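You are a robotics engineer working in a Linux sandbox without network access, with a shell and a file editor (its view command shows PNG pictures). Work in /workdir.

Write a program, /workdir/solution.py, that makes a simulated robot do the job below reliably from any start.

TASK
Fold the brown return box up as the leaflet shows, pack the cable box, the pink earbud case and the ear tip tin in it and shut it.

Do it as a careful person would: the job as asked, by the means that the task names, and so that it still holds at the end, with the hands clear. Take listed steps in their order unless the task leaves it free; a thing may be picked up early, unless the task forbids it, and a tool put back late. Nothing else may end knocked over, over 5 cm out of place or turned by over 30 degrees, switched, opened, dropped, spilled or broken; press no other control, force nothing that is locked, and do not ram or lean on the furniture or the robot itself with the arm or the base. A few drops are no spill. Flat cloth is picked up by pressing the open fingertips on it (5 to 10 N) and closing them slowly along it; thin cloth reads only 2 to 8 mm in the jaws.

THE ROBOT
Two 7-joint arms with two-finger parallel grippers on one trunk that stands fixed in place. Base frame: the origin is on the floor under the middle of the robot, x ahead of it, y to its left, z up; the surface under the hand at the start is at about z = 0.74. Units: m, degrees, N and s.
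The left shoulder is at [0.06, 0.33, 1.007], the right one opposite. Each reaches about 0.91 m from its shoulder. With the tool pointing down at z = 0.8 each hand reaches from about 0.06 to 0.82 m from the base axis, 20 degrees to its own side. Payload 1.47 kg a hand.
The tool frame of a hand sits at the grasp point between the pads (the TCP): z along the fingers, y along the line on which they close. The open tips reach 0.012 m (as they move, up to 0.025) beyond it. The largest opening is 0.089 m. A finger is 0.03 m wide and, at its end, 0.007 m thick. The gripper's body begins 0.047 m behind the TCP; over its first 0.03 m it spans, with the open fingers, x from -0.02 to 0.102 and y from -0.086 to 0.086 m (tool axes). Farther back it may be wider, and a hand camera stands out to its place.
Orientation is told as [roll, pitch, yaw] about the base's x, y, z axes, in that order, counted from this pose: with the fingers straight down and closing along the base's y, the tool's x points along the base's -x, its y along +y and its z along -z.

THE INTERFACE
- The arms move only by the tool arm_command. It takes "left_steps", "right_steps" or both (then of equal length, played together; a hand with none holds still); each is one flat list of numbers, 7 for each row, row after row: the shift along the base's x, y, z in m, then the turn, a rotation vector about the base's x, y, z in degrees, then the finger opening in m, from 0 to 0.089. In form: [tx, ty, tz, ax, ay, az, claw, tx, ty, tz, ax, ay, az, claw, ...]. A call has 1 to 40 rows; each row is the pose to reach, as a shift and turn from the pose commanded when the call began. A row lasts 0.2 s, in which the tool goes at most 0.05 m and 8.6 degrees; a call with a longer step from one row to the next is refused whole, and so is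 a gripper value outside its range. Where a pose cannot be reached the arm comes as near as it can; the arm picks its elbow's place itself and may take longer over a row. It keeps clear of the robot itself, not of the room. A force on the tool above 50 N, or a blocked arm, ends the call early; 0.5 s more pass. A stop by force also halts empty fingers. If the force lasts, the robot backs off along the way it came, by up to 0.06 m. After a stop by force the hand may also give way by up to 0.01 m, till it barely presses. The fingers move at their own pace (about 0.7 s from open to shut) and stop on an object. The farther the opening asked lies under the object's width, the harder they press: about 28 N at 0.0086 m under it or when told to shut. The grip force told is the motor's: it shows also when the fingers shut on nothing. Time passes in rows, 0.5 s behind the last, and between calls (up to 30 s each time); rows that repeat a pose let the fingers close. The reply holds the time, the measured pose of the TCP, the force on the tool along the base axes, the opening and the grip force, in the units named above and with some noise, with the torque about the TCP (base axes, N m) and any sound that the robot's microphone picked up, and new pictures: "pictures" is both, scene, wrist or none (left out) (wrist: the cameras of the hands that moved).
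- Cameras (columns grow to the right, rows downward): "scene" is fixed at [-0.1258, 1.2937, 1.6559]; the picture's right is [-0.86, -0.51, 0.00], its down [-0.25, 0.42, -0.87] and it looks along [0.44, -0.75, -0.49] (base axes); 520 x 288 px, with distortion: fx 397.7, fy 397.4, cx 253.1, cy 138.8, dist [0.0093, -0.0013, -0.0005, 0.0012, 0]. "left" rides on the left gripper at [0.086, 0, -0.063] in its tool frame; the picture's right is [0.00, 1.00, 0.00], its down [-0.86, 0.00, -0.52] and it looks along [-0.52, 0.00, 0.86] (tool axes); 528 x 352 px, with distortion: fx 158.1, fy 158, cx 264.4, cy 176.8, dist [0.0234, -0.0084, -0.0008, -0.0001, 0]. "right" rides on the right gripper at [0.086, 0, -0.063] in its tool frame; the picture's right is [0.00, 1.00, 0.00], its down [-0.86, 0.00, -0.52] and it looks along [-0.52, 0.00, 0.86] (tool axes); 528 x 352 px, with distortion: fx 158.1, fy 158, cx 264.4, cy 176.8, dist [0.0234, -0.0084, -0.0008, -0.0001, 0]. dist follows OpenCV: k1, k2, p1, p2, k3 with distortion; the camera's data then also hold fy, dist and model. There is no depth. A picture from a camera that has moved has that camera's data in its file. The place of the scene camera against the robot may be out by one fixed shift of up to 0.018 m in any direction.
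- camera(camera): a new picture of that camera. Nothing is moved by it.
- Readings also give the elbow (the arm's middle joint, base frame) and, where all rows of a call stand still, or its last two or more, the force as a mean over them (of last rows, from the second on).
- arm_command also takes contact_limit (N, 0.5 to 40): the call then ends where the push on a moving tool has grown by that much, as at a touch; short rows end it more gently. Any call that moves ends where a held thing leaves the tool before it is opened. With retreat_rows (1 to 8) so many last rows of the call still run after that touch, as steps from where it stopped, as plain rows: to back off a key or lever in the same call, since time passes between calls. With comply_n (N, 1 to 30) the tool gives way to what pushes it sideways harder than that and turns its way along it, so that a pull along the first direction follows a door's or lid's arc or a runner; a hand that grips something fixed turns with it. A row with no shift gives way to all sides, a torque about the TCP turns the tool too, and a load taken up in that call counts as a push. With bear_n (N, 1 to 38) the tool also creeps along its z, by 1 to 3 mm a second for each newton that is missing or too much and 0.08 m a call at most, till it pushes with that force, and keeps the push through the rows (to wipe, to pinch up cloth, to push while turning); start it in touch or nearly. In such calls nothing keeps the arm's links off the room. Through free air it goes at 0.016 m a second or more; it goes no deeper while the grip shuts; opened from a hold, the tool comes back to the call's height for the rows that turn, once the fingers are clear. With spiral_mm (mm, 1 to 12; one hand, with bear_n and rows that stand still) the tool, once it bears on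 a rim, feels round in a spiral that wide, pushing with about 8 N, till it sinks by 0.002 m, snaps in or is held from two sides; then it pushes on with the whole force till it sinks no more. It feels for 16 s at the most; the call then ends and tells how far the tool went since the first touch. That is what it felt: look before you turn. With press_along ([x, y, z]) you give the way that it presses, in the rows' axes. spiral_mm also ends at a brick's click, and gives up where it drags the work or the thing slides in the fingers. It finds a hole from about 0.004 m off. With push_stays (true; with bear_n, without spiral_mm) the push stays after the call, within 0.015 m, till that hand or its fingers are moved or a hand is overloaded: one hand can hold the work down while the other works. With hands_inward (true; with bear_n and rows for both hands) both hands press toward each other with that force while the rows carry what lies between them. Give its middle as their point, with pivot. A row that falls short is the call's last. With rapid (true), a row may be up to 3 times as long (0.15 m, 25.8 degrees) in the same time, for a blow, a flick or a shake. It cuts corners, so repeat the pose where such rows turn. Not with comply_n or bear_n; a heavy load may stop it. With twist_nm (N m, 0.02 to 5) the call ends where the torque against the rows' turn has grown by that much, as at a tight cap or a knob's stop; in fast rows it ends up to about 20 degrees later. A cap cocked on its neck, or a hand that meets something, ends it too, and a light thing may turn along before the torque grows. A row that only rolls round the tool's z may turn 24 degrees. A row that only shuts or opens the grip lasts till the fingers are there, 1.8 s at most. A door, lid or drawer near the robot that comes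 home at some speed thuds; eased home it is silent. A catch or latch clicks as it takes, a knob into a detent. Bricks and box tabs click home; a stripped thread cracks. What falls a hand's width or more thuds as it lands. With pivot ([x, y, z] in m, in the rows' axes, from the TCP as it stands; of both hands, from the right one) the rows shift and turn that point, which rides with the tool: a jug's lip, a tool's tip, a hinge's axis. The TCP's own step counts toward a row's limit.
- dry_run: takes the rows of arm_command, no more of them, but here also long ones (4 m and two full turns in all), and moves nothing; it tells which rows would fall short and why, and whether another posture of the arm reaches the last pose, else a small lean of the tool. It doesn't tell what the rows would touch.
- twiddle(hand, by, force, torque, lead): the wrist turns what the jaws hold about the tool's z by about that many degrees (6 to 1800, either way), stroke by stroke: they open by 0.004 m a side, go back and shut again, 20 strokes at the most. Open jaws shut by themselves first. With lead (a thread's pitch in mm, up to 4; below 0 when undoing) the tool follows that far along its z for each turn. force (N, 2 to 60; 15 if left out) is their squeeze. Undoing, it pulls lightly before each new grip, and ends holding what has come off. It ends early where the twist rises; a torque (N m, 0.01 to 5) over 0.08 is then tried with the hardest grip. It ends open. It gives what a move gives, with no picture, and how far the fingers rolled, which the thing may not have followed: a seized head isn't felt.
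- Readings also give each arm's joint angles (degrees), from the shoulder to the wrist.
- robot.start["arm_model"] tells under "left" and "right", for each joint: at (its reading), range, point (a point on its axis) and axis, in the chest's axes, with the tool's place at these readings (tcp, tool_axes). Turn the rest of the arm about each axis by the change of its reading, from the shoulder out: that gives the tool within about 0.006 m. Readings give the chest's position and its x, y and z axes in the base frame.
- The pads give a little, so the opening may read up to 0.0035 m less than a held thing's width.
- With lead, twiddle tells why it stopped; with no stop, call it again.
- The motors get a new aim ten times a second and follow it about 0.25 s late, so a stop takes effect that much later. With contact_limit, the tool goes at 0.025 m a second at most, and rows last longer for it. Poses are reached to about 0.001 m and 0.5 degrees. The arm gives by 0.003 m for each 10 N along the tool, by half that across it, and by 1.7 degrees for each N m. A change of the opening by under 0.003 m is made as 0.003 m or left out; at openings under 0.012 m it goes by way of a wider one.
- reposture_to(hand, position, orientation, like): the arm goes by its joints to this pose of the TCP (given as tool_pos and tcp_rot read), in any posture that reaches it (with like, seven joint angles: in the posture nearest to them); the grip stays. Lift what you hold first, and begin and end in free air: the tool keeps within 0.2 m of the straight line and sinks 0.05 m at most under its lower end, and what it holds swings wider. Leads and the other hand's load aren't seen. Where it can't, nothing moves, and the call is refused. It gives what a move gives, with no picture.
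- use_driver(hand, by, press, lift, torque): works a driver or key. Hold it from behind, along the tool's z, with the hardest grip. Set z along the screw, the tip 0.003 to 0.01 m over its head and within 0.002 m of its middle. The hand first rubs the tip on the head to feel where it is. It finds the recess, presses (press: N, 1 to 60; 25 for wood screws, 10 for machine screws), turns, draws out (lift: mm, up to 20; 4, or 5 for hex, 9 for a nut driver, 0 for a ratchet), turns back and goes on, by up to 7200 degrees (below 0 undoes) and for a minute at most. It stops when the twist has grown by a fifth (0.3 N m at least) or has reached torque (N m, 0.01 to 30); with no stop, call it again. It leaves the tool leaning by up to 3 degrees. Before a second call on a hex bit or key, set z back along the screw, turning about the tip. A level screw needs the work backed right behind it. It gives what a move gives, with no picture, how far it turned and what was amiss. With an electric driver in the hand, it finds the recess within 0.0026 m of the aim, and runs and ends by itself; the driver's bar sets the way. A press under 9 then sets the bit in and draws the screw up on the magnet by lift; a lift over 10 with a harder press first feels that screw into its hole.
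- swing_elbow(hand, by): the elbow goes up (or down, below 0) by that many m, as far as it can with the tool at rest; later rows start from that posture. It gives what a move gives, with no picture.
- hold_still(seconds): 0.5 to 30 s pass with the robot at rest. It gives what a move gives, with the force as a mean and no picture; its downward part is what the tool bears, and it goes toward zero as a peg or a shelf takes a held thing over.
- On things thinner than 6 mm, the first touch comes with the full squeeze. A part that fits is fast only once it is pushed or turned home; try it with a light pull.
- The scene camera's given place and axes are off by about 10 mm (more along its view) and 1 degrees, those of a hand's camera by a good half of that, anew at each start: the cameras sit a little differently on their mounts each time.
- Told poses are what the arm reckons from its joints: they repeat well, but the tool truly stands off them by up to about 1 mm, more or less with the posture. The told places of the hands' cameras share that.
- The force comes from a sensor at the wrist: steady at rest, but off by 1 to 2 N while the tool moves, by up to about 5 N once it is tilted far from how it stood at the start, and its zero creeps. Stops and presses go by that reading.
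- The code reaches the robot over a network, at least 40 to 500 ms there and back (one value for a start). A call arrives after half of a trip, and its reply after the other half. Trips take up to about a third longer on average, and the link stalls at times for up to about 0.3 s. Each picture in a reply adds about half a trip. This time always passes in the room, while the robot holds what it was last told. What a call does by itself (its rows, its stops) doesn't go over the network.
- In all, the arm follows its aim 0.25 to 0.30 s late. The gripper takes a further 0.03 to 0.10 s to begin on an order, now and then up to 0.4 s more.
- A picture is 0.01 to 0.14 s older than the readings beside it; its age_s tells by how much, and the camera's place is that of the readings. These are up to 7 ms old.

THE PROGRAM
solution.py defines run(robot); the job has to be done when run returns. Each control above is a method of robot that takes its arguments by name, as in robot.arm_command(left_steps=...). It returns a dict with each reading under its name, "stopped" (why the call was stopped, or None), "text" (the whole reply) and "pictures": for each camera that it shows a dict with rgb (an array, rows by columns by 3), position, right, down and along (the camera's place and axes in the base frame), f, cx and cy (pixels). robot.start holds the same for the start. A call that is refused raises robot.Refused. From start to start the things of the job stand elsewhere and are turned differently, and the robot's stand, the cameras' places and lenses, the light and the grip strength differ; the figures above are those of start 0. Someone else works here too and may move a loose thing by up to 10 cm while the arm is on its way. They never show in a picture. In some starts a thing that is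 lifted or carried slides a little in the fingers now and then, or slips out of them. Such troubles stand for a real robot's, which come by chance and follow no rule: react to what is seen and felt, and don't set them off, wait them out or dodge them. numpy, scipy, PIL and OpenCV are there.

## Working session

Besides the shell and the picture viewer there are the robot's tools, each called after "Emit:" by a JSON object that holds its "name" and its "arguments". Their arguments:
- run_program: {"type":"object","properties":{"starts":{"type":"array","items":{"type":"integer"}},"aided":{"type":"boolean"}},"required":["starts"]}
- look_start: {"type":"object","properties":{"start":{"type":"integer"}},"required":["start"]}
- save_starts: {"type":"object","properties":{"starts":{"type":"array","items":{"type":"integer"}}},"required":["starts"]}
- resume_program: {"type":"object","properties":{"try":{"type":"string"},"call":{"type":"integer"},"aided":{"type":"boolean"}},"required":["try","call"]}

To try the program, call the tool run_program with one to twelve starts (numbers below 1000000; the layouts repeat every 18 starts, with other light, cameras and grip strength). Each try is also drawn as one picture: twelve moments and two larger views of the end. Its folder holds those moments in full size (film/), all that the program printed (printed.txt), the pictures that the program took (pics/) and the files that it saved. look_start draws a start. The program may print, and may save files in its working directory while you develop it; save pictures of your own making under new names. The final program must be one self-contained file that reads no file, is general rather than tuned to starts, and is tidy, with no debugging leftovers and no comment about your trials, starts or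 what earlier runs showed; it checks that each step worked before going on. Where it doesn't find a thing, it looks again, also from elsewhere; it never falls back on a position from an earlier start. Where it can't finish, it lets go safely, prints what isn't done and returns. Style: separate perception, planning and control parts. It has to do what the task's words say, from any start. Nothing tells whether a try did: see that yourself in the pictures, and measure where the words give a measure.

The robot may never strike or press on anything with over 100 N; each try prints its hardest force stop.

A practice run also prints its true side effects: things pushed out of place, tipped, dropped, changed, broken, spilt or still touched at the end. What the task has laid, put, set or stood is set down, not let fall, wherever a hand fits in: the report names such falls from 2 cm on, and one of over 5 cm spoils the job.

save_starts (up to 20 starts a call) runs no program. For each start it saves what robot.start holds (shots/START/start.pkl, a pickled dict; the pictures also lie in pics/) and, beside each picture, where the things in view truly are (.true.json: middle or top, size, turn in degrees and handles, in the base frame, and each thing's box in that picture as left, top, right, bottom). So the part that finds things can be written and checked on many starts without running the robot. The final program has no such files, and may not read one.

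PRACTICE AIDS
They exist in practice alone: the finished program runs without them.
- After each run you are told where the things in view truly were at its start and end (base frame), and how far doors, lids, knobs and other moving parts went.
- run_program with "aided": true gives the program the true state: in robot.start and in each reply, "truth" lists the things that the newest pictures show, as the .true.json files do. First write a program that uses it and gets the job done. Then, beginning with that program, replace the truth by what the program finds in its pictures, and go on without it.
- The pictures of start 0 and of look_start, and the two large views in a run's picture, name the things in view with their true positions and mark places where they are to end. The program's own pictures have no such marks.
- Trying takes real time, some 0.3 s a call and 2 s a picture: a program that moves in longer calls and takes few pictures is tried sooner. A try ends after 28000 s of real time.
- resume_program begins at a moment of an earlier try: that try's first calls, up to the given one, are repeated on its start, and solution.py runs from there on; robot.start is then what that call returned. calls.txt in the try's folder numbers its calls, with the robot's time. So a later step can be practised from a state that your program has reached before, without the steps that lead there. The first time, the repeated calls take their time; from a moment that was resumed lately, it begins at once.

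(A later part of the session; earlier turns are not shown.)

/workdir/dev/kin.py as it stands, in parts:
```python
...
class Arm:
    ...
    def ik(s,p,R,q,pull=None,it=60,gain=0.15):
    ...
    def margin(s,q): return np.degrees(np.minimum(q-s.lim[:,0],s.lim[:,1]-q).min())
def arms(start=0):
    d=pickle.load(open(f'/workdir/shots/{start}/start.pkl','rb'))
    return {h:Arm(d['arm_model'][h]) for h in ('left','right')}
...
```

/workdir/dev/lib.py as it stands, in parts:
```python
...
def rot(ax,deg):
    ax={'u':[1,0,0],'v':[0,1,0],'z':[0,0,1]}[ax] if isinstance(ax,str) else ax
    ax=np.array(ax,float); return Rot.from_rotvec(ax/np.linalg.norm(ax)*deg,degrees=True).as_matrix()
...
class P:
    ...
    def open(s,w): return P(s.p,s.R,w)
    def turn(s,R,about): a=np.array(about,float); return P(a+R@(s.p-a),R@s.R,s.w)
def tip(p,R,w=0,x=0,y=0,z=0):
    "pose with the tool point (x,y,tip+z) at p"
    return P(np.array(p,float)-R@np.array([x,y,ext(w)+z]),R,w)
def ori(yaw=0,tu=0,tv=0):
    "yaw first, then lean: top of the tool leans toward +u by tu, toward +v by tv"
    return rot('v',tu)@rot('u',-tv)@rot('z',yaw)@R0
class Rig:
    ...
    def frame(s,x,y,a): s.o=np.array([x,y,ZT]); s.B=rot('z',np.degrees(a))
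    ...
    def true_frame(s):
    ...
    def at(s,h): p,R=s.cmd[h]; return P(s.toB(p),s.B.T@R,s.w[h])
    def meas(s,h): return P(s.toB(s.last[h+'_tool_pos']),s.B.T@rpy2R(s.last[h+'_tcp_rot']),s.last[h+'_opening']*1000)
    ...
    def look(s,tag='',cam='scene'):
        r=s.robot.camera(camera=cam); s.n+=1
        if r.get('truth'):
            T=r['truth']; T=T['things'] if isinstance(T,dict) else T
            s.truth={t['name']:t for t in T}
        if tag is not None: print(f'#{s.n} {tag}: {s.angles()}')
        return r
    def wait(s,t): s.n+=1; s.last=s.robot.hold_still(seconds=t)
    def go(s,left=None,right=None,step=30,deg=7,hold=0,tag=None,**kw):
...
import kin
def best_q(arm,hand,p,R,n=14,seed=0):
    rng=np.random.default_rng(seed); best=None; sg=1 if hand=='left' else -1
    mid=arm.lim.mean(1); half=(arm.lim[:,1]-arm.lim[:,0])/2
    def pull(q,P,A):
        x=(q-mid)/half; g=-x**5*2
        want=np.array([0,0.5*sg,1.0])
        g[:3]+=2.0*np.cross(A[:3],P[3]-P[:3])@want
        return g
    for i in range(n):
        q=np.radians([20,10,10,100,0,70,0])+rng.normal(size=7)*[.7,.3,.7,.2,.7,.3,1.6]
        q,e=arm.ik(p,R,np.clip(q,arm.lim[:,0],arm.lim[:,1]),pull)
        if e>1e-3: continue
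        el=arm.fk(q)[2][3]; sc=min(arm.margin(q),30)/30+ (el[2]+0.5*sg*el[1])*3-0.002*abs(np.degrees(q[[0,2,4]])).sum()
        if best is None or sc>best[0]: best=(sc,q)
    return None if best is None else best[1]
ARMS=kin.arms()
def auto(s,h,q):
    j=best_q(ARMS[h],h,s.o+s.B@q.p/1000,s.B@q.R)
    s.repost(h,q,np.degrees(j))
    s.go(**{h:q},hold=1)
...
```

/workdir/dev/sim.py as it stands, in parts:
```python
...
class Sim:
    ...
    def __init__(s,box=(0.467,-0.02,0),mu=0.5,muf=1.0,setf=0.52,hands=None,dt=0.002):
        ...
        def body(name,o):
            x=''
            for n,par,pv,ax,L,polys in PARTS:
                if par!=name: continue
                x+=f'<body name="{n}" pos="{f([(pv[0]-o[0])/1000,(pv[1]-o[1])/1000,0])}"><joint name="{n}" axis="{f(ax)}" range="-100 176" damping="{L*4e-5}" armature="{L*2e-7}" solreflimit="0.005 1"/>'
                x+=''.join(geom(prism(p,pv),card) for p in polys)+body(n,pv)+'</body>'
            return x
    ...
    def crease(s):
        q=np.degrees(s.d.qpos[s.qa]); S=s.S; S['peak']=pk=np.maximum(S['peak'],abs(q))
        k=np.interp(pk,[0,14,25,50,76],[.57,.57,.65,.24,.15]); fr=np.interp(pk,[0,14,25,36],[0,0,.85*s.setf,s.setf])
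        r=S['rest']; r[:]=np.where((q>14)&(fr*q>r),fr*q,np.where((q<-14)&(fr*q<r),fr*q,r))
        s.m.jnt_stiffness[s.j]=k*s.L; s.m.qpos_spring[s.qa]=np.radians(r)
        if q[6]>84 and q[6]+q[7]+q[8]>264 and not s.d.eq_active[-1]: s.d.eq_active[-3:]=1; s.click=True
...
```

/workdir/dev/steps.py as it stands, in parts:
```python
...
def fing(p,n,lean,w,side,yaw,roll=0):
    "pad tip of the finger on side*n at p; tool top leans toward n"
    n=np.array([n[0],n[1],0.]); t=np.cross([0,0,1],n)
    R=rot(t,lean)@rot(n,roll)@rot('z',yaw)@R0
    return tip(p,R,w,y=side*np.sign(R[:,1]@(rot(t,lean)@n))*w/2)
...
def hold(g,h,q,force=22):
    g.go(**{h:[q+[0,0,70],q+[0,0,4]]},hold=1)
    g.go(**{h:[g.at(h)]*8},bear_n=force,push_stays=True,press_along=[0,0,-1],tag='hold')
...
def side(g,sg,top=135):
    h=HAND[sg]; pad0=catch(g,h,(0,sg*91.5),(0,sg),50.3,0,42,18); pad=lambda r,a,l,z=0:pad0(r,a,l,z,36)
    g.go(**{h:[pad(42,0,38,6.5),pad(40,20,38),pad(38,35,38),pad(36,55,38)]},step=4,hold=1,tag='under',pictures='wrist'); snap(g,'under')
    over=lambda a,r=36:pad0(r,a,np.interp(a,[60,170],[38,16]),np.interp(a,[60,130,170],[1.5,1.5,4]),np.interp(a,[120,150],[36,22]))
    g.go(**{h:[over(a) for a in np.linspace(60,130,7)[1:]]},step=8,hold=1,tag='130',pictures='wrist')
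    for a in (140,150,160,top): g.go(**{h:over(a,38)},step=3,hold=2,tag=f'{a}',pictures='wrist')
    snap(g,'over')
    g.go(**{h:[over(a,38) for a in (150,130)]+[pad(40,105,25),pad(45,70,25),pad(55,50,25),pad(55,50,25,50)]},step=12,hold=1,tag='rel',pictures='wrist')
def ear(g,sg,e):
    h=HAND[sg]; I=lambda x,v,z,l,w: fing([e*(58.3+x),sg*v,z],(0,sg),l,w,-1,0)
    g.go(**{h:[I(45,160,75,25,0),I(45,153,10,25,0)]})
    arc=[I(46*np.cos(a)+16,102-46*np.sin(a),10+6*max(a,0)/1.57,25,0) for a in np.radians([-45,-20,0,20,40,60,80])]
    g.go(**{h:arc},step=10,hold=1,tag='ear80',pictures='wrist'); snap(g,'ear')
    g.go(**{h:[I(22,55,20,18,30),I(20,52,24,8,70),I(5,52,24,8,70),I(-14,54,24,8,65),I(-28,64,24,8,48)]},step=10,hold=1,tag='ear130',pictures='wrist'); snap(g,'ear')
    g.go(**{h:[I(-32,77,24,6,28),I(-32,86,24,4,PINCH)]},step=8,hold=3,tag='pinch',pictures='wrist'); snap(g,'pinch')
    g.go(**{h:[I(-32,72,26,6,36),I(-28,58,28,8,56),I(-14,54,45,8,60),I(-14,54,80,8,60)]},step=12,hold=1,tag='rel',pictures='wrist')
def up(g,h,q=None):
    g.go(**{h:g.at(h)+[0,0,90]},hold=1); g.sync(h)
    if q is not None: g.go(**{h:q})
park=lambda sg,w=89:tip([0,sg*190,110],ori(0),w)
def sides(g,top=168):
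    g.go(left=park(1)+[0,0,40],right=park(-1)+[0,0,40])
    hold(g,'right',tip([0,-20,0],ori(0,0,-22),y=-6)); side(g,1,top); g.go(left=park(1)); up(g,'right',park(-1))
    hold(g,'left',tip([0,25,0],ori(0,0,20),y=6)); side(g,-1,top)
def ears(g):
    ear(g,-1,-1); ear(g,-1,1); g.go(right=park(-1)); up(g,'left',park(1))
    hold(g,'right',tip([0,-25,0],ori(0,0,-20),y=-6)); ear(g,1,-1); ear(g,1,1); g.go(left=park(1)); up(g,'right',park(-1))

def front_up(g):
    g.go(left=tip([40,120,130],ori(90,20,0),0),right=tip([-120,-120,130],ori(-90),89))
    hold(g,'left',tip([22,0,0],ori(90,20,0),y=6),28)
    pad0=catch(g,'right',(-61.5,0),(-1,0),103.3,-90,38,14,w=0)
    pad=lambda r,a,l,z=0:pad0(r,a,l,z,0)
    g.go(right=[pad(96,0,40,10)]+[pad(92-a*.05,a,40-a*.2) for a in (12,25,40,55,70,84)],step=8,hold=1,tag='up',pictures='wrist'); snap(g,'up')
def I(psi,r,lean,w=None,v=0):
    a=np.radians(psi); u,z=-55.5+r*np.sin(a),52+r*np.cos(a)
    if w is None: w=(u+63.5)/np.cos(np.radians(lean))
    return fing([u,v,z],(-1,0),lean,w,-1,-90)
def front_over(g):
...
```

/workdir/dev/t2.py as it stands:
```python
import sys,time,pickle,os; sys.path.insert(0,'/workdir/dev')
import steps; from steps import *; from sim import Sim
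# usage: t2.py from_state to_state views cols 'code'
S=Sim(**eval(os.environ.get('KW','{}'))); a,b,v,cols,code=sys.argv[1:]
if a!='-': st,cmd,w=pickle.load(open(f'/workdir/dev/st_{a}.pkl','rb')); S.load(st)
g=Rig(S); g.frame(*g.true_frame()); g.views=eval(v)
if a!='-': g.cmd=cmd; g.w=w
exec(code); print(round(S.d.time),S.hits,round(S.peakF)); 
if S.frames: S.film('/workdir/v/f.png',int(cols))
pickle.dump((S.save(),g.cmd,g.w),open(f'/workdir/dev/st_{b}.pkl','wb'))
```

```bash
cd /workdir; tail -5 runs/015_start12/calls.txt | cut -c1-200; sed -n 5,22p runs/015_start12/printed.txt
cat > solution.py <<'E'
import sys; sys.path.insert(0,'/workdir/dev')
from steps import *
def run(robot):
    g=Rig(robot); g.frame(0.473,-0.068,np.radians(28))
    g.go(left=tip([0,150,100],ori(0),0)); hold(g,'right',tip([0,-20,0],ori(0,0,-22),y=-6))
    q=lambda v,z=35,w=89:tip([0,v,z],ori(0),w)
    g.go(left=[q(105,90),q(105)],hold=1,tag='around',pictures='wrist')
    for a in (92,80,60,70,50,92):
        v=91.5+48/np.tan(np.radians(a)) if a>90 else 91.5+35/np.tan(np.radians(a))
        g.go(left=[q(v,35,60),q(v,35,8)],step=3,hold=4,tag=f'at {a}',pictures='wrist')
        for w in (15,25,35,45,60): g.go(left=q(v,35,w),hold=1)
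        g.go(left=q(105,35,89),hold=2,tag='rel',pictures='wrist')
    g.wait(20); g.look('20s','left')
E
```

```text
63 157.7 s arm_command
64 159.5 s arm_command
65 160.9 s arm_command
66 162.8 s arm_command
67 162.9 s camera
#12 in z0=0.1: L err[1.1, 4.6, -0.2] F[0.6, 8.6, 3.8] w89.1 
#13 arc: L err[1.1, 5.8, -1.2] F[0.5, 10.5, 3.6] w89.1 LS=35 | box [1, 0, 1] yaw 0 tilt 0
#14 off: L err[0.2, -0.5, 0.0] F[0.1, -0.2, 0.0] w35.7 LS=14 | box [1, 0, 1] yaw 0 tilt 0
#15 under: L err[0.4, 1.4, -1.0] F[0.8, 4.0, -0.9] w36.4 LS=52 | box [1, 0, 1] yaw 0 tilt 0
#16 130: L err[0.2, 0.6, 0.5] F[0.2, 2.6, 0.3] w31.6 LS=129 | box [1, 0, 1] yaw 0 tilt 0
#17 140: L err[0.2, 1.8, 0.7] F[-0.4, 5.9, 2.4] w27.2 LS=137 LF=-4 LB=-4 | box [1, 0, 1] yaw 0 tilt 0
#18 150: L err[0.3, 2.6, 2.5] F[-1.3, 8.6, 7.2] w23.1 LS=143 LF=-18 LB=-18 | box [1, 0, 1] yaw 0 tilt 0
#19 160: L err[0.4, 2.9, 5.0] F[-1.3, 11.6, 10.7] w23.5 LS=149 LF=-34 LB=-34 | box [1, 0, 1] yaw 0 tilt 0
#20 168: L err[0.6, 1.6, 4.3] F[-1.8, 9.1, 9.3] w23.1 LS=159 LF=-70 LB=-70 | box [1, 0, 1] yaw 0 tilt 0
#21 rel: L err[0.2, 0.6, -0.4] F[0.1, -0.0, 0.0] w36.7 LS=87 LF=-33 LB=-33 | box [1, 0, 1] yaw 0 tilt 0
#26 hold: L err[0.3, -0.7, -2.9] F[-2.3, 9.8, 22.2] w0.0 
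#29 in z0=0.1: R err[0.4, -5.7, 0.5] F[3.0, -8.6, 0.0] w88.7 
#30 arc: R err[0.3, -5.4, 1.8] F[0.5, -8.2, 1.2] w89.1 LS=87 RS=38 LF=-33 LB=-33 | box [2, -1, 1] yaw 0 tilt 0
#31 off: R err[0.1, 0.0, -0.3] F[0.1, -1.2, -1.9] w36.0 LS=87 RS=16 LF=-33 LB=-33 | box [2, -1, 1] yaw 0 tilt 0
#32 under: R err[-0.1, -2.9, -0.1] F[-0.6, -5.4, -2.9] w36.7 LS=87 RS=53 LF=-33 LB=-33 | box [1, -2, 1] yaw 0 tilt 0
#33 130: R err[0.6, -1.3, 1.3] F[-1.7, -2.8, 1.0] w31.6 LS=87 RS=130 LF=-33 LB=-33 | box [1, -2, 1] yaw 0 tilt 0
#34 140: R err[0.3, -2.9, 1.7] F[-2.3, -4.9, 2.6] w27.5 LS=87 RS=136 LF=-33 RF=-4 LB=-33 RB=-4 | box [1, -2, 1] yaw 0 tilt 0
#35 150: R err[0.7, -4.2, 3.7] F[-2.9, -6.1, 7.0] w22.8 LS=87 RS=142 LF=-33 RF=-16 LB=-33 RB=-16 | box [1, -2, 1] yaw 0 tilt 0
```

Emit:
{"name": "resume_program", "arguments": {"try": "015_start12", "call": 66, "aided": true}}

```text
start 12: the program ran to its end; ended at 253 s after 48 calls; force stops 0; side effects: return box is still touched; picture: runs/016_start12/film.png
truly, at the start (base frame, m): brown return box middle [0.469, -0.068, 0.741], turned -62.0 degrees; cable box middle [0.553, -0.308, 0.749], turned -105.0 degrees; brown return box inside top [0.471, -0.067, 0.743], turned -62.0 degrees; pink earbud case middle [0.41, 0.196, 0.751], turned 74.0 degrees; ear tip tin middle [0.385, -0.311, 0.748], turned -47.0 degrees; brown return box left side middle [0.415, 0.035, 0.741], turned to 0.0 degrees (shut 90.0, open 0.0); brown return box left front ear middle [0.337, -0.006, 0.741], turned to -0.0 degrees (shut 90.0, open 0.0); brown return box left back ear middle [0.491, 0.076, 0.741], turned to 0.0 degrees (shut 90.0, open 0.0); brown return box right front ear middle [0.446, -0.212, 0.741], turned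 to -0.0 degrees (shut 90.0, open 0.0); brown return box inner wall middle [0.343, -0.135, 0.741], turned to -0.0 degrees (shut 90.0, open 0.0); brown return box wall top middle [0.367, -0.122, 0.741], turned to -0.0 degrees (shut 90.0, open 0.0); brown return box front wall middle [0.392, -0.108, 0.741], turned to -0.0 degrees (shut 90.0, open 0.0); brown return box right side middle [0.524, -0.171, 0.741], turned to 0.0 degrees (shut 90.0, open 0.0); brown return box back wall middle [0.546, -0.027, 0.741], turned to -0.0 degrees (shut 90.0, open 0.0); brown return box left lid wing middle [0.571, 0.105, 0.741], turned to 0.0 degrees (shut 90.0, open 0.0); brown return box lid middle [0.618, 0.011, 0.741], turned to -0.0 degrees (shut 90.0, open 0.0)
truly, at the end (base frame, m): brown return box middle [0.475, -0.068, 0.741], turned -62.0 degrees; cable box middle [0.553, -0.308, 0.749], turned -105.0 degrees; brown return box inside top [0.477, -0.067, 0.743], turned -62.0 degrees; pink earbud case middle [0.41, 0.196, 0.751], turned 74.0 degrees; ear tip tin middle [0.385, -0.311, 0.748], turned -47.0 degrees; brown return box left side middle [0.432, 0.014, 0.767], turned to 87.8 degrees (shut 90.0, open 0.0); brown return box left front ear middle [0.394, -0.039, 0.768], turned to 90.5 degrees (shut 90.0, open 0.0); brown return box left back ear middle [0.496, 0.016, 0.767], turned to 91.7 degrees (shut 90.0, open 0.0); brown return box right back ear middle [0.561, -0.106, 0.775], turned to 91.1 degrees (shut 90.0, open 0.0); brown return box right side middle [0.522, -0.156, 0.765], turned to 69.8 degrees (shut 90.0, open 0.0); brown return box right front ear middle [0.458, -0.159, 0.775], turned to 90.7 degrees (shut 90.0, open 0.0); brown return box back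 wall middle [0.552, -0.027, 0.741], turned to 0.1 degrees (shut 90.0, open 0.0); brown return box front wall middle [0.399, -0.109, 0.742], turned to 0.0 degrees (shut 90.0, open 0.0); brown return box wall top middle [0.373, -0.122, 0.742], turned to -0.0 degrees (shut 90.0, open 0.0); brown return box inner wall middle [0.349, -0.135, 0.742], turned to -0.0 degrees (shut 90.0, open 0.0); brown return box lid middle [0.624, 0.011, 0.742], turned to -0.1 degrees (shut 90.0, open 0.0)
truly, parts that move: brown return box left side turns from 90 (shut) to 0 (open) degrees: 0 at the start, 0 to 158.7 on the way, 87.8 at the end; brown return box left front ear turns from 90 (shut) to 0 (open) degrees: -0 at the start, -70.3 to 172 on the way, 90.5 at the end; brown return box left back ear turns from 90 (shut) to 0 (open) degrees: 0 at the start, -70.3 to 172 on the way, 91.7 at the end; brown return box right front ear turns from 90 (shut) to 0 (open) degrees: -0 at the start, -48.5 to 170.2 on the way, 90.7 at the end; brown return box inner wall turns from 90 (shut) to 0 (open) degrees: -0 at the start, -0 to -0 on the way, -0 at the end; brown return box wall top turns from 90 (shut) to 0 (open) degrees: -0 at the start, -0 to -0 on the way, -0 at the end; brown return box front wall turns from 90 (shut) to 0 (open) degrees: -0 at the start, -0 to -0 on the way, 0 at the end; brown return box right side turns from 90 (shut) to 0 (open) degrees: 0 at the start, 0 to 152.6 on the way, 69.8 at the end
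#3 hold: R err[0.3, -0.2, -3.0] F[-8.3, 1.0, 21.1] w0.0 
#4 around: L err[-0.6, -0.2, 0.4] F[0.1, -0.2, -0.3] w88.7 LS=70 RS=70 LF=91 RF=91 LB=92 RB=91 | box [0, 0, 1] yaw 0 tilt 0
#5 at 92: L err[-0.6, 0.3, 0.1] F[0.2, -0.2, -0.1] w8.8 LS=88 RS=70 LF=91 RF=91 LB=92 RB=91 | box [0, 0, 1] yaw 0 tilt 0
#11 rel: L err[-0.3, 0.4, 0.3] F[0.2, -0.2, -0.1] w88.7 LS=88 RS=70 LF=91 RF=91 LB=92 RB=91 | box [0, 0, 1] yaw 0 tilt 0
#12 at 80: L err[-0.5, 0.3, 0.4] F[0.3, -0.4, -0.4] w7.1 LS=83 RS=70 LF=91 RF=91 LB=92 RB=91 | box [1, 0, 1] yaw 0 tilt 0
#18 rel: L err[-0.6, 0.3, 0.4] F[0.0, -0.4, -0.2] w88.7 LS=83 RS=70 LF=91 RF=91 LB=92 RB=91 | box [1, 0, 1] yaw 0 tilt 0
#19 at 60: L err[-0.4, -0.6, 0.4] F[0.4, -0.5, -0.2] w7.5 LS=63 RS=70 LF=91 RF=91 LB=92 RB=91 | box [1, 0, 1] yaw 0 tilt 0
#25 rel: L err[-0.3, 0.4, 0.3] F[0.2, -0.3, -0.2] w88.7 LS=70 RS=70 LF=91 RF=91 LB=92 RB=91 | box [1, 0, 1] yaw 0 tilt 0
#26 at 70: L err[-0.1, -0.0, 0.9] F[0.0, -0.4, -0.4] w7.1 LS=72 RS=70 LF=91 RF=91 LB=92 RB=91 | box [1, 0, 1] yaw 0 tilt 0
#32 rel: L err[0.2, 0.3, 0.5] F[-0.0, -0.4, -0.3] w88.7 LS=72 RS=70 LF=91 RF=91 LB=92 RB=91 | box [1, 0, 1] yaw 0 tilt 0
#33 at 50: L err[0.3, -0.1, 0.7] F[0.5, -1.0, 0.4] w8.8 LS=52 RS=70 LF=91 RF=91 LB=92 RB=91 | box [1, 0, 1] yaw 0 tilt 0
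#39 rel: L err[-0.5, -0.3, 0.8] F[-0.0, -0.4, -0.2] w88.7 LS=70 RS=70 LF=91 RF=91 LB=92 RB=91 | box [2, -1, 1] yaw 0 tilt 0
#40 at 92: L err[0.0, -0.1, 0.3] F[-0.1, -0.3, -0.5] w8.5 LS=88 RS=70 LF=91 RF=91 LB=92 RB=91 | box [2, -1, 1] yaw 0 tilt 0
#46 rel: L err[0.0, 0.1, 0.5] F[0.1, -0.3, -0.3] w88.4 LS=88 RS=70 LF=91 RF=91 LB=92 RB=91 | box [2, -1, 1] yaw 0 tilt 0
#48 20s: LS=88 RS=70 LF=90 RF=91 LB=92 RB=91 | box [2, -1, 1] yaw 0 tilt 0
```

```bash
cd /workdir
python3 - <<'E'
s=open('dev/steps.py').read()
s+='''
def upright(g):
    q=lambda sg,v,z:tip([0,sg*v,z],ori(0,0,sg*10),50,y=sg*25)
    g.go(left=[q(1,128,90),q(1,128,36)],right=[q(-1,128,90),q(-1,128,36)])
    g.go(left=q(1,91,36),right=q(-1,91,36),step=6,hold=2,tag='upright',pictures='wrist')
    g.go(left=[q(1,115,36),q(1,115,90)],right=[q(-1,115,36),q(-1,115,90)],step=12,tag='rel',pictures='wrist')
'''
open('dev/steps.py','w').write(s)
s=open('dev/sim.py').read()
s=s.replace("fr=np.interp(pk,[0,14,25,36],[0,0,.85*s.setf,s.setf])","fr=np.interp(pk,[0,14,35,76,102,130,152,180],[0,0,10,32,45,62,79,79])/np.maximum(pk,1)")
s=s.replace("s.m.jnt_stiffness[s.j]=k*s.L;","s.m.jnt_stiffness[s.j]=k*s.L; s.m.dof_frictionloss[s.m.jnt_dofadr[s.j]]=0.023*s.L;")
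s=s.replace('solreflimit="0.005 1"/>','solreflimit="0.005 1" frictionloss="0.02" solreffriction="0.004 1" solimpfriction=".999 .9999 .001"/>')
s=s.replace("k=np.interp(pk,[0,14,25,50,76],[.57,.57,.65,.24,.15])","k=np.interp(pk,[0,14,25,50,76],[.55,.55,.45,.19,.14])")
open('dev/sim.py','w').write(s)
E
python3 dev/t2.py - sides '[(180,12,(0,0,70))]' 6 'sides(g)' | tail -4;  python3 dev/t2.py sides ears '[(180,25,(0,0,70))]' 6 'ears(g);upright(g)' | tail -4;  python3 dev/t2.py ears front '[(-90,8,(-60,0,80))]' 6 'front_up(g);front_over(g)'
cat > solution.py <<'E'
import sys; sys.path.insert(0,'/workdir/dev')
from steps import *
def run(robot):
    g=Rig(robot); g.frame(0.473,-0.069,np.radians(28))
    upright(g); front_up(g); front_over(g)
E
```

```text
#30 160: R err[-0.0, -5.5, 5.3] F[0.0, -10.3, 20.5] w22.9 LS=81 RS=147 LF=-3 RF=-12 LB=-4 RB=-12 | box [0, 0, 1] yaw -0 tilt 0
#31 168: R err[-0.0, -5.2, 6.7] F[0.2, -10.0, 24.6] w22.7 LS=81 RS=153 LF=-3 RF=-20 LB=-4 RB=-21 | box [0, 0, 1] yaw -0 tilt 0
#32 rel: R err[0.0, 0.0, -0.1] F[0.0, 0.0, 0.0] w36.0 LS=81 RS=88 LF=-3 RF=-5 LB=-3 RB=-6 | box [0, 0, 1] yaw -0 tilt 0
75 {'l:g5~left side'} 27
#25 rel: L err[-0.0, 0.0, 0.2] F[0.0, 0.0, 0.0] w60.0 LS=70 RS=73 LF=87 RF=85 LB=88 RB=86 | box [0, 1, 1] yaw -0 tilt 0
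#30 upright: L err[-0.0, 1.1, 0.5] F[-0.0, 1.5, 0.8] w50.3 R err[-0.0, -1.0, 0.5] F[-0.0, -1.5, 0.9] w50.3 LS=92 RS=91 LF=87 RF=84 LB=88 RB=85 | box [0, 0, 1] yaw -0 tilt 0
#31 rel: L err[-0.0, 0.0, -0.1] F[0.0, 0.0, 0.0] w50.0 R err[0.0, -0.0, -0.1] F[0.0, 0.0, 0.0] w50.0 LS=89 RS=89 LF=86 RF=84 LB=87 RB=85 | box [0, 0, 1] yaw -0 tilt 0
142 set() 24
#3 hold: L err[-0.1, 0.1, 2.9] F[4.6, 0.1, 27.8] w0.0 
#6 in z0=-0.1: R err[-5.3, 0.0, 0.8] F[-9.3, 0.0, 2.8] w89.1 
#7 arc: R err[-0.0, -0.0, -0.0] F[0.0, 0.0, 0.0] w88.9 LS=87 RS=87 LF=85 RF=83 LB=86 RB=84 FW=4 WT=1 IW=1 | box [0, 0, 1] yaw -0 tilt 0
#8 off: R err[0.0, -0.0, 0.0] F[0.0, 0.0, 0.0] w0.0 LS=86 RS=86 LF=85 RF=83 LB=85 RB=84 FW=4 WT=1 IW=1 | box [0, 0, 1] yaw -0 tilt 0
#9 up: R err[-0.1, -0.0, -0.0] F[0.0, 0.0, 0.0] w0.0 LS=86 RS=86 LF=84 RF=83 LB=85 RB=83 FW=2 IW=1 | box [0, 0, 1] yaw -0 tilt 0
#10 25: R err[-0.0, -0.0, 0.0] F[0.0, 0.0, 0.0] w40.0 LS=86 RS=86 LF=84 RF=83 LB=85 RB=83 FW=2 IW=1 | box [0, 0, 1] yaw -0 tilt 0
#11 75: R err[-0.0, -0.0, 0.1] F[0.0, 0.0, 0.0] w55.0 LS=86 RS=86 LF=84 RF=83 LB=85 RB=83 FW=2 | box [0, 0, 1] yaw -0 tilt 0
#13 100: R err[-0.0, -0.0, 0.0] F[0.0, 0.0, 0.0] w46.7 LS=85 RS=85 LF=84 RF=83 LB=85 RB=83 FW=2 | box [2, 0, 1] yaw -0 tilt 0
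#14 125: R err[0.0, -0.0, 0.0] F[0.0, 0.0, 0.0] w38.3 LS=85 RS=85 LF=84 RF=82 LB=85 RB=83 FW=2 | box [2, 0, 1] yaw -0 tilt 0
#15 150: R err[0.0, -0.0, 0.0] F[0.0, 0.0, 0.0] w26.1 LS=85 RS=85 LF=84 RF=82 LB=84 RB=83 FW=2 | box [2, 0, 1] yaw -0 tilt 0
#16 170: R err[0.0, -0.0, 0.0] F[0.0, 0.0, 0.0] w14.3 LS=85 RS=85 LF=84 RF=82 LB=84 RB=83 FW=2 | box [2, 0, 1] yaw -0 tilt 0
#17 pinch: R err[0.0, -0.0, -0.0] F[0.0, 0.0, 0.0] w4.0 LS=85 RS=85 LF=84 RF=82 LB=84 RB=83 FW=2 | box [2, 0, 1] yaw -0 tilt 0
#18 open: R err[0.0, -0.0, -0.0] F[0.0, 0.0, 0.0] w25.0 LS=85 RS=85 LF=84 RF=82 LB=84 RB=83 FW=2 | box [2, 0, 1] yaw -0 tilt 0
185 set() 29
```

Emit:
{"name": "resume_program", "arguments": {"try": "015_start12", "call": 66, "aided": true}}

```text
start 12: the program ran to its end; ended at 198 s after 21 calls; force stops 0; side effects: none; picture: runs/017_start12/film.png
truly, at the start (base frame, m): brown return box middle [0.469, -0.068, 0.741], turned -62.0 degrees; cable box middle [0.553, -0.308, 0.749], turned -105.0 degrees; brown return box inside top [0.471, -0.067, 0.743], turned -62.0 degrees; pink earbud case middle [0.41, 0.196, 0.751], turned 74.0 degrees; ear tip tin middle [0.385, -0.311, 0.748], turned -47.0 degrees; brown return box left side middle [0.415, 0.035, 0.741], turned to 0.0 degrees (shut 90.0, open 0.0); brown return box left front ear middle [0.337, -0.006, 0.741], turned to -0.0 degrees (shut 90.0, open 0.0); brown return box left back ear middle [0.491, 0.076, 0.741], turned to 0.0 degrees (shut 90.0, open 0.0); brown return box right front ear middle [0.446, -0.212, 0.741], turned to -0.0 degrees (shut 90.0, open 0.0); brown return box inner wall middle [0.343, -0.135, 0.741], turned to -0.0 degrees (shut 90.0, open 0.0);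 brown return box wall top middle [0.367, -0.122, 0.741], turned to -0.0 degrees (shut 90.0, open 0.0); brown return box front wall middle [0.392, -0.108, 0.741], turned to -0.0 degrees (shut 90.0, open 0.0); brown return box right side middle [0.524, -0.171, 0.741], turned to 0.0 degrees (shut 90.0, open 0.0); brown return box back wall middle [0.546, -0.027, 0.741], turned to -0.0 degrees (shut 90.0, open 0.0); brown return box left lid wing middle [0.571, 0.105, 0.741], turned to 0.0 degrees (shut 90.0, open 0.0); brown return box lid middle [0.618, 0.011, 0.741], turned to -0.0 degrees (shut 90.0, open 0.0)
truly, at the end (base frame, m): brown return box middle [0.475, -0.071, 0.741], turned -62.0 degrees; cable box middle [0.553, -0.308, 0.749], turned -105.0 degrees; brown return box inside top [0.477, -0.07, 0.743], turned -62.0 degrees; pink earbud case middle [0.41, 0.196, 0.751], turned 74.0 degrees; ear tip tin middle [0.385, -0.311, 0.748], turned -47.0 degrees; brown return box left back ear middle [0.496, 0.013, 0.767], turned to 91.8 degrees (shut 90.0, open 0.0); brown return box right back ear middle [0.556, -0.102, 0.768], turned to 91.2 degrees (shut 90.0, open 0.0); brown return box back wall middle [0.552, -0.031, 0.742], turned to 0.0 degrees (shut 90.0, open 0.0); brown return box right front ear middle [0.454, -0.154, 0.768], turned to 90.7 degrees (shut 90.0, open 0.0); brown return box left side middle [0.432, 0.011, 0.767], turned to 88.5 degrees (shut 90.0, open 0.0); brown return box right side middle [0.518, -0.153, 0.767], turned to 86.9 degrees (shut 90.0, open 0.0); brown return box lid middle [0.624, 0.007, 0.742], turned to -0.0 degrees (shut 90.0, open 0.0); brown return box left front ear middle [0.395, -0.042, 0.767], turned to 90.6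 degrees (shut 90.0, open 0.0); brown return box front wall middle [0.398, -0.111, 0.742], turned to 0.0 degrees (shut 90.0, open 0.0); brown return box wall top middle [0.373, -0.124, 0.742], turned to -0.0 degrees (shut 90.0, open 0.0); brown return box inner wall middle [0.349, -0.137, 0.742], turned to -0.0 degrees (shut 90.0, open 0.0)
truly, parts that move: brown return box left side turns from 90 (shut) to 0 (open) degrees: 0 at the start, 0 to 91.9 on the way, 88.5 at the end; brown return box left front ear turns from 90 (shut) to 0 (open) degrees: -0 at the start, -0 to 90.6 on the way, 90.6 at the end; brown return box left back ear turns from 90 (shut) to 0 (open) degrees: 0 at the start, 0 to 91.8 on the way, 91.8 at the end; brown return box right front ear turns from 90 (shut) to 0 (open) degrees: -0 at the start, -0 to 90.8 on the way, 90.7 at the end; brown return box inner wall turns from 90 (shut) to 0 (open) degrees: -0 at the start, -0 to -0 on the way, -0 at the end; brown return box wall top turns from 90 (shut) to 0 (open) degrees: -0 at the start, -0 to -0 on the way, -0 at the end; brown return box front wall turns from 90 (shut) to 0 (open) degrees: -0 at the start, -0 to -0 on the way, 0 at the end; brown return box right side turns from 90 (shut) to 0 (open) degrees: 0 at the start, 0 to 91.9 on the way, 86.9 at the end
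int 7 at its end (1 is at the shoulder); short by 0.007 m and 2.0 degrees)']
#12 up: R err[-8.4, -103.4, 14.0] F[0.0, 0.0, -0.1] w84.7 LS=89 RS=87 LF=91 RF=91 LB=92 RB=91 | box [1, 0, 1] yaw 0 tilt 0
#13 !! ['right hand out of reach, approached as far as the arm can: row 1 (row 1: joint 7 at its end (1 is at the shoulder); short by 0.006 m and 2.0 degrees)']
#13 25: R err[-23.7, -103.4, 19.6] F[0.2, -0.0, -0.2] w0.0 LS=88 RS=87 LF=91 RF=91 LB=92 RB=91 | box [1, -3, 1] yaw 0 tilt 0
#14 !! ['right hand out of reach, approached as far as the arm can: row 1 (row 1: joint 7 at its end (1 is at the shoulder); short by 0.006 m and 2.0 degrees)']
#14 75: R err[-38.4, -103.6, 49.9] F[-0.1, -0.0, -0.3] w40.5 LS=88 RS=87 LF=91 RF=91 LB=92 RB=91 | box [1, -3, 1] yaw 0 tilt 0
#16 !! ['right hand out of reach, approached as far as the arm can: row 1 (row 1: joint 7 at its end (1 is at the shoulder); short by 0.003 m and 1.0 degrees)']
#16 100: R err[-40.7, -103.9, 62.6] F[0.0, 0.0, -0.1] w54.4 LS=88 RS=87 LF=91 RF=91 LB=92 RB=91 | box [1, -3, 1] yaw 0 tilt 0
#17 !! ['right hand out of reach, approached as far as the arm can: row 1 (row 1: joint 7 at its end (1 is at the shoulder); short by 0.003 m and 1.0 degrees)']
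#17 125: R err[-40.0, -102.5, 70.9] F[0.4, 0.3, -0.4] w46.2 LS=88 RS=87 LF=91 RF=91 LB=92 RB=91 | box [1, -3, 1] yaw 0 tilt 0
#18 !! ['right hand out of reach, approached as far as the arm can: row 1 (row 1: joint 7 at its end (1 is at the shoulder); short by 0.003 m and 1.0 degrees)']
#18 150: R err[-36.4, -102.8, 76.5] F[-0.0, -0.1, 0.0] w38.4 LS=88 RS=87 LF=91 RF=91 LB=92 RB=91 | box [1, -3, 1] yaw 0 tilt 0
#19 !! ['right hand out of reach, approached as far as the arm can: row 1 (row 1: joint 7 at its end (1 is at the shoulder); short by 0.003 m and 1.0 degrees)']
#19 170: R err[-32.9, -101.7, 79.5] F[0.2, -0.1, -0.2] w25.5 LS=88 RS=87 LF=91 RF=91 LB=92 RB=91 | box [1, -3, 1] yaw 0 tilt 0
#20 !! ['right hand out of reach, approached as far as the arm can: row 1 (row 1: joint 7 at its end (1 is at the shoulder); short by 0.027 m and 6.0 degrees)']
#20 pinch: R err[-32.0, -101.8, 80.1] F[0.2, -0.1, 0.0] w12.2 LS=88 RS=87 LF=91 RF=91 LB=92 RB=91 | box [1, -3, 1] yaw 0 tilt 0
#21 !! ['right hand out of reach, approached as far as the arm can: row 1 (row 1: joint 7 at its end (1 is at the shoulder); short by 0.027 m and 6.0 degrees)']
#21 open: R err[-32.0, -101.8, 79.8] F[0.2, -0.2, 0.0] w8.8 LS=88 RS=87 LF=91 RF=91 LB=92 RB=91 | box [1, -3, 1] yaw 0 tilt 0
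```

```bash
cd /workdir; cat > dev/reach.py <<'E'
import sys; sys.path.insert(0,'/workdir/dev')
from steps import *
def sols(h,q,box,n=16):
    arm=ARMS[h]; B=rot('z',box[2]); p=np.array([box[0],box[1],.74])+B@q.p/1000; R=B@q.R
    rng=np.random.default_rng(0); out=[]
    mid=arm.lim.mean(1); half=(arm.lim[:,1]-arm.lim[:,0])/2
    def pull(q,P,A): return -((q-mid)/half)**7*3-0.25*np.array([q[0]-.3,0,q[2],0,q[4]*.3,0,0])
    for j7 in (-150,-60,60,150):
        j=np.radians([15,5,0,110,0,65,j7]); j,e=arm.ik(p,R,j,pull,it=80)
        if e<1e-3 and not any(abs(j-o).max()<0.3 for o in out): out.append(j)
    return sorted(out,key=lambda j:-arm.margin(j))
def show(name,h,q,xs=(.39,.45,.52),y=0,yaw=0):
    s=f'{name:10s}{h[0]}'
    for x in xs:
        o=sols(h,q,(x,y,yaw)); s+=' | '+(f'{ARMS[h].margin(o[0]):3.0f} '+' '.join(f'{a:4.0f}' for a in np.degrees(o[0])) if o else 'none'.ljust(38))
    print(s)
if __name__=='__main__':
    print(np.degrees(ARMS['left'].lim).round().tolist()); print(ARMS['left'].fk(np.zeros(7))[2].round(3).tolist())
    for yaw in (0,180):
        show('hold','left',tip([0,25,0],ori(yaw,0,20)))
        show('side38','left',fing([0,150,7],(0,1),38,89,1,yaw))
        show('earF','left',fing([-105,150,10],(0,1),25,0,-1,yaw))
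        show('earB','left',fing([80,55,24],(0,1),8,70,-1,yaw))
    show('holdF','left',tip([22,0,0],ori(90,20,0)))
    show('catchF','right',fing([-170,0,0],(-1,0),2.5,89,1,-90))
    for l in (20,30,40): show(f'under{l}','right',fing([-170,0,7],(-1,0),l,0,1,-90))
    show('over','right',I(25,40,20,40)); show('pinch','right',tip([-58,0,16],ori(-90)))
    for l in (20,45): show(f'back{l}','left',tip([100,0,70],ori(90,l,0))); show(f'back{l}','left',tip([100,0,70],ori(0,l,0))); show(f'back{l}','left',tip([100,0,70],ori(180,l,0)))
    for l in (45,60): show(f'front{l}','right',tip([-65,0,60],ori(-90,-l,0))); show(f'front{l}','right',tip([-65,0,60],ori(-180,-l,0)))
E
python3 dev/reach.py
```

```text
[[-175.0, 175.0], [-116.0, 118.0], [-175.0, 175.0], [-3.0, 181.0], [-175.0, 175.0], [-95.0, 178.0], [-175.0, 175.0]]
[[0.06, 0.33, 1.007], [0.06, 0.33, 1.007], [0.06, 0.33, 1.3], [0.113, 0.33, 1.3], [0.035, 0.33, 1.642], [0.035, 0.33, 1.642], [-0.041, 0.33, 1.739]]
hold      l |  38  -28   32   57  143  -36   13 -122 |  48  -27   38   55  132  -36   20 -127 |  44  -25   47   53  118  -37   28 -131
side38    l |  32   19    6    1  149   76   36  131 |  41  -68   67   72  140  -58   28 -134 |  36  -61   73   73  126  -55   36 -139
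earF      l |  12   90  -50  -99  169  -75   26 -116 |  22   20   -2    5  159   65   25  145 |  34  -70   51   74  147  -56   28 -131
earB      l |  39  -21   27   48  130  -25   30 -136 |  39  -20   36   46  117  -30   37 -136 |  37  -17   46   46  100  -34   46 -138
hold      l |  40   27   15   14  141   47   16   -4 |  49   24   21   11  132   38   20   -1 |  63   22   29    8  118   32   27    1
side38    l |  32   18    6    2  149   76   36  -49 |  43   15   14    1  138   70   39  -45 |  56   12   23    1  125   63   42  -39
earF      l |  12   24  -11    9  169   73   23  -36 |  22   21   -2    4  159   65   25  -35 |  34   17    8    2  147   57   28  -32
earB      l |  50   23   18    5  131   12   28   18 |  62   22   25    3  119   11   33   16 |  79   21   35    1  102   11   41   14
holdF     l |  73   28   33   10  108    8   57  -57 |  78   27   40    8   94    6   63  -60 |  66   26   52    6   72    6   73  -62
catchF    r |  34   37   11   20  147  -16   22  -19 |  41   35   16   16  140  -15   24  -27 |  51   33   21   11  130  -13   28  -35
under20   r |  29   41    4   28  152  -53   26   28 |  33   37    8   22  148  -57   24   22 |  39   36   13   15  142  -57   22   13
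under30   r |  30   46    6   29  151  -68   35   47 |  33   40    9   25  148  -75   32   42 |  39   36   13   19  142  -79   28   36
under40   r |  31   51   11   33  150  -76   47   60 |  33   42   12   30  148  -84   44   57 |  38   40   15   21  143  -92   39   53
over      r |  35   35   -2   21  146  -33   29   -6 |  42   33    4   16  139  -35   28  -11 |  52   32   12   11  129  -34   28  -19
pinch     r |  43   34   12   16  138   -7   31  -35 |  52   32   18   13  129   -7   34  -40 |  64   30   26    9  117   -7   38  -46
back20    l |  81   27   37    8   87    7   74  -59 |  69   26   49    6   67    6   82  -61 | none                                  
back20    l |  39    4   43   39   87  -14   75 -136 |  37    7   55   39   66  -19   84 -138 | none                                  
back20    l |  81   28   37    6   87    7   74   30 |  70   27   48    4   67    7   82   28 | none                                  
back45    l |  36   25   71    7   33   15  116  -59 | none                                   | none                                  
back45    l |  34   17   73   35   34   -7  115 -141 | none                                   | none                                  
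back45    l |  36   25   71    6   33   16  116   31 | none                                   | none                                  
front45   r |  33   38    4   30  148  -82   43   49 |  38   37    8   21  143  -89   40   46 |  46   33   14   16  135  -95   36   42
front45   r |  38   63   30   24  135   97  -57  -23 |  42   56   30   22  132   91  -53  -28 |  46   49   33   19  125   87  -49  -35
front60   r |  33   49   12   29  148  -92   63   65 |  37   42   14   26  144 -100   59   63 |  43   39   18   18  138 -109   54   61
front60   r |  42  -43  -56  132  129  133  -29  -34 |  45  -49  -59  130  129  123  -22  -28 |  50  108   50  -37  131   85  -32   -3
```

View /workdir/runs/015_start12/film.png

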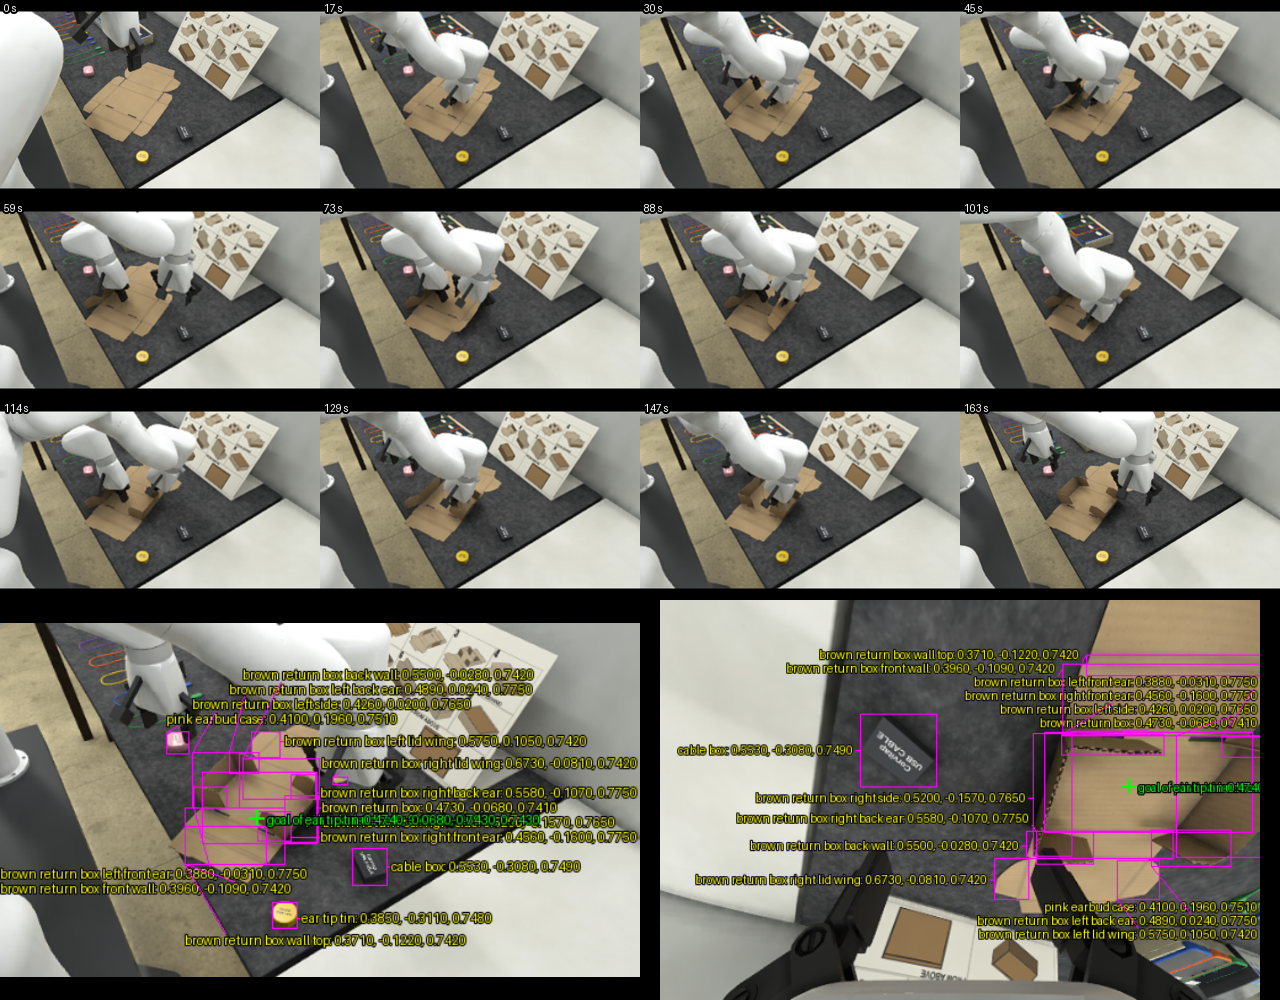

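```bash
cd /workdir
python3 - <<'E'
s=open('dev/lib.py').read()
a=s.index("def best_q("); b=s.index("ARMS=kin.arms()")
s=s[:a]+'''def best_q(arm,hand,p,R):
    mid=arm.lim.mean(1); half=(arm.lim[:,1]-arm.lim[:,0])/2; out=[]
    def pull(q,P,A): return -((q-mid)/half)**7*3-0.25*np.array([q[0]-.3,0,q[2],0,q[4]*.3,0,0])
    for j7 in (-100,0,100):
        j,e=arm.ik(p,R,np.radians([15,5,0,110,0,65,j7]),pull,it=80)
        if e<1e-3: out.append(j)
    return min(out,key=lambda j:abs(j[6]))
'''+s[b:]
open('dev/lib.py','w').write(s)
s=open('dev/steps.py').read()
s=s.replace("ori(0","ori(180").replace("50.3,0,42,18)","50.3,180,42,18)").replace("(0,sg),l,w,-1,0)","(0,sg),l,w,-1,180)").replace("y=sg*25)","y=-sg*25)").replace("y=-6)","y=+6)").replace("ori(180,0,20),y=6)","ori(180,0,20),y=-6)")
open('dev/steps.py','w').write(s)
E
cat > solution.py <<'E'
import sys; sys.path.insert(0,'/workdir/dev')
from steps import *
def run(robot):
    g=Rig(robot); g.frame(*g.true_frame())
    g.auto('left',park(1)+[0,0,100]); g.auto('right',park(-1)+[0,0,100])
    for F,d,a in ((5,[-20,0,0],0),(5,[0,20,0],-10),(12,[20,0,0],-10),(3,[0,-20,0],-8)):
        q=tip([50,0,0],ori(180),89) if F==5 and a==0 else g.at('left')
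        if F==5 and a==0: g.go(left=[q+[0,0,60],q+[0,0,5]],hold=1)
        g.go(left=[g.at('left')]*6,bear_n=F,tag='bear'); q=g.at('left')
        g.go(left=(q+d).turn(rot('z',a),q.p+d),step=3,deg=2,hold=2,bear_n=F,tag=f'{F} {d} {a}',pictures='wrist'); print(g.meas('left').p)
    up(g,'left',park(1))
E
```

```text
(no output)
```

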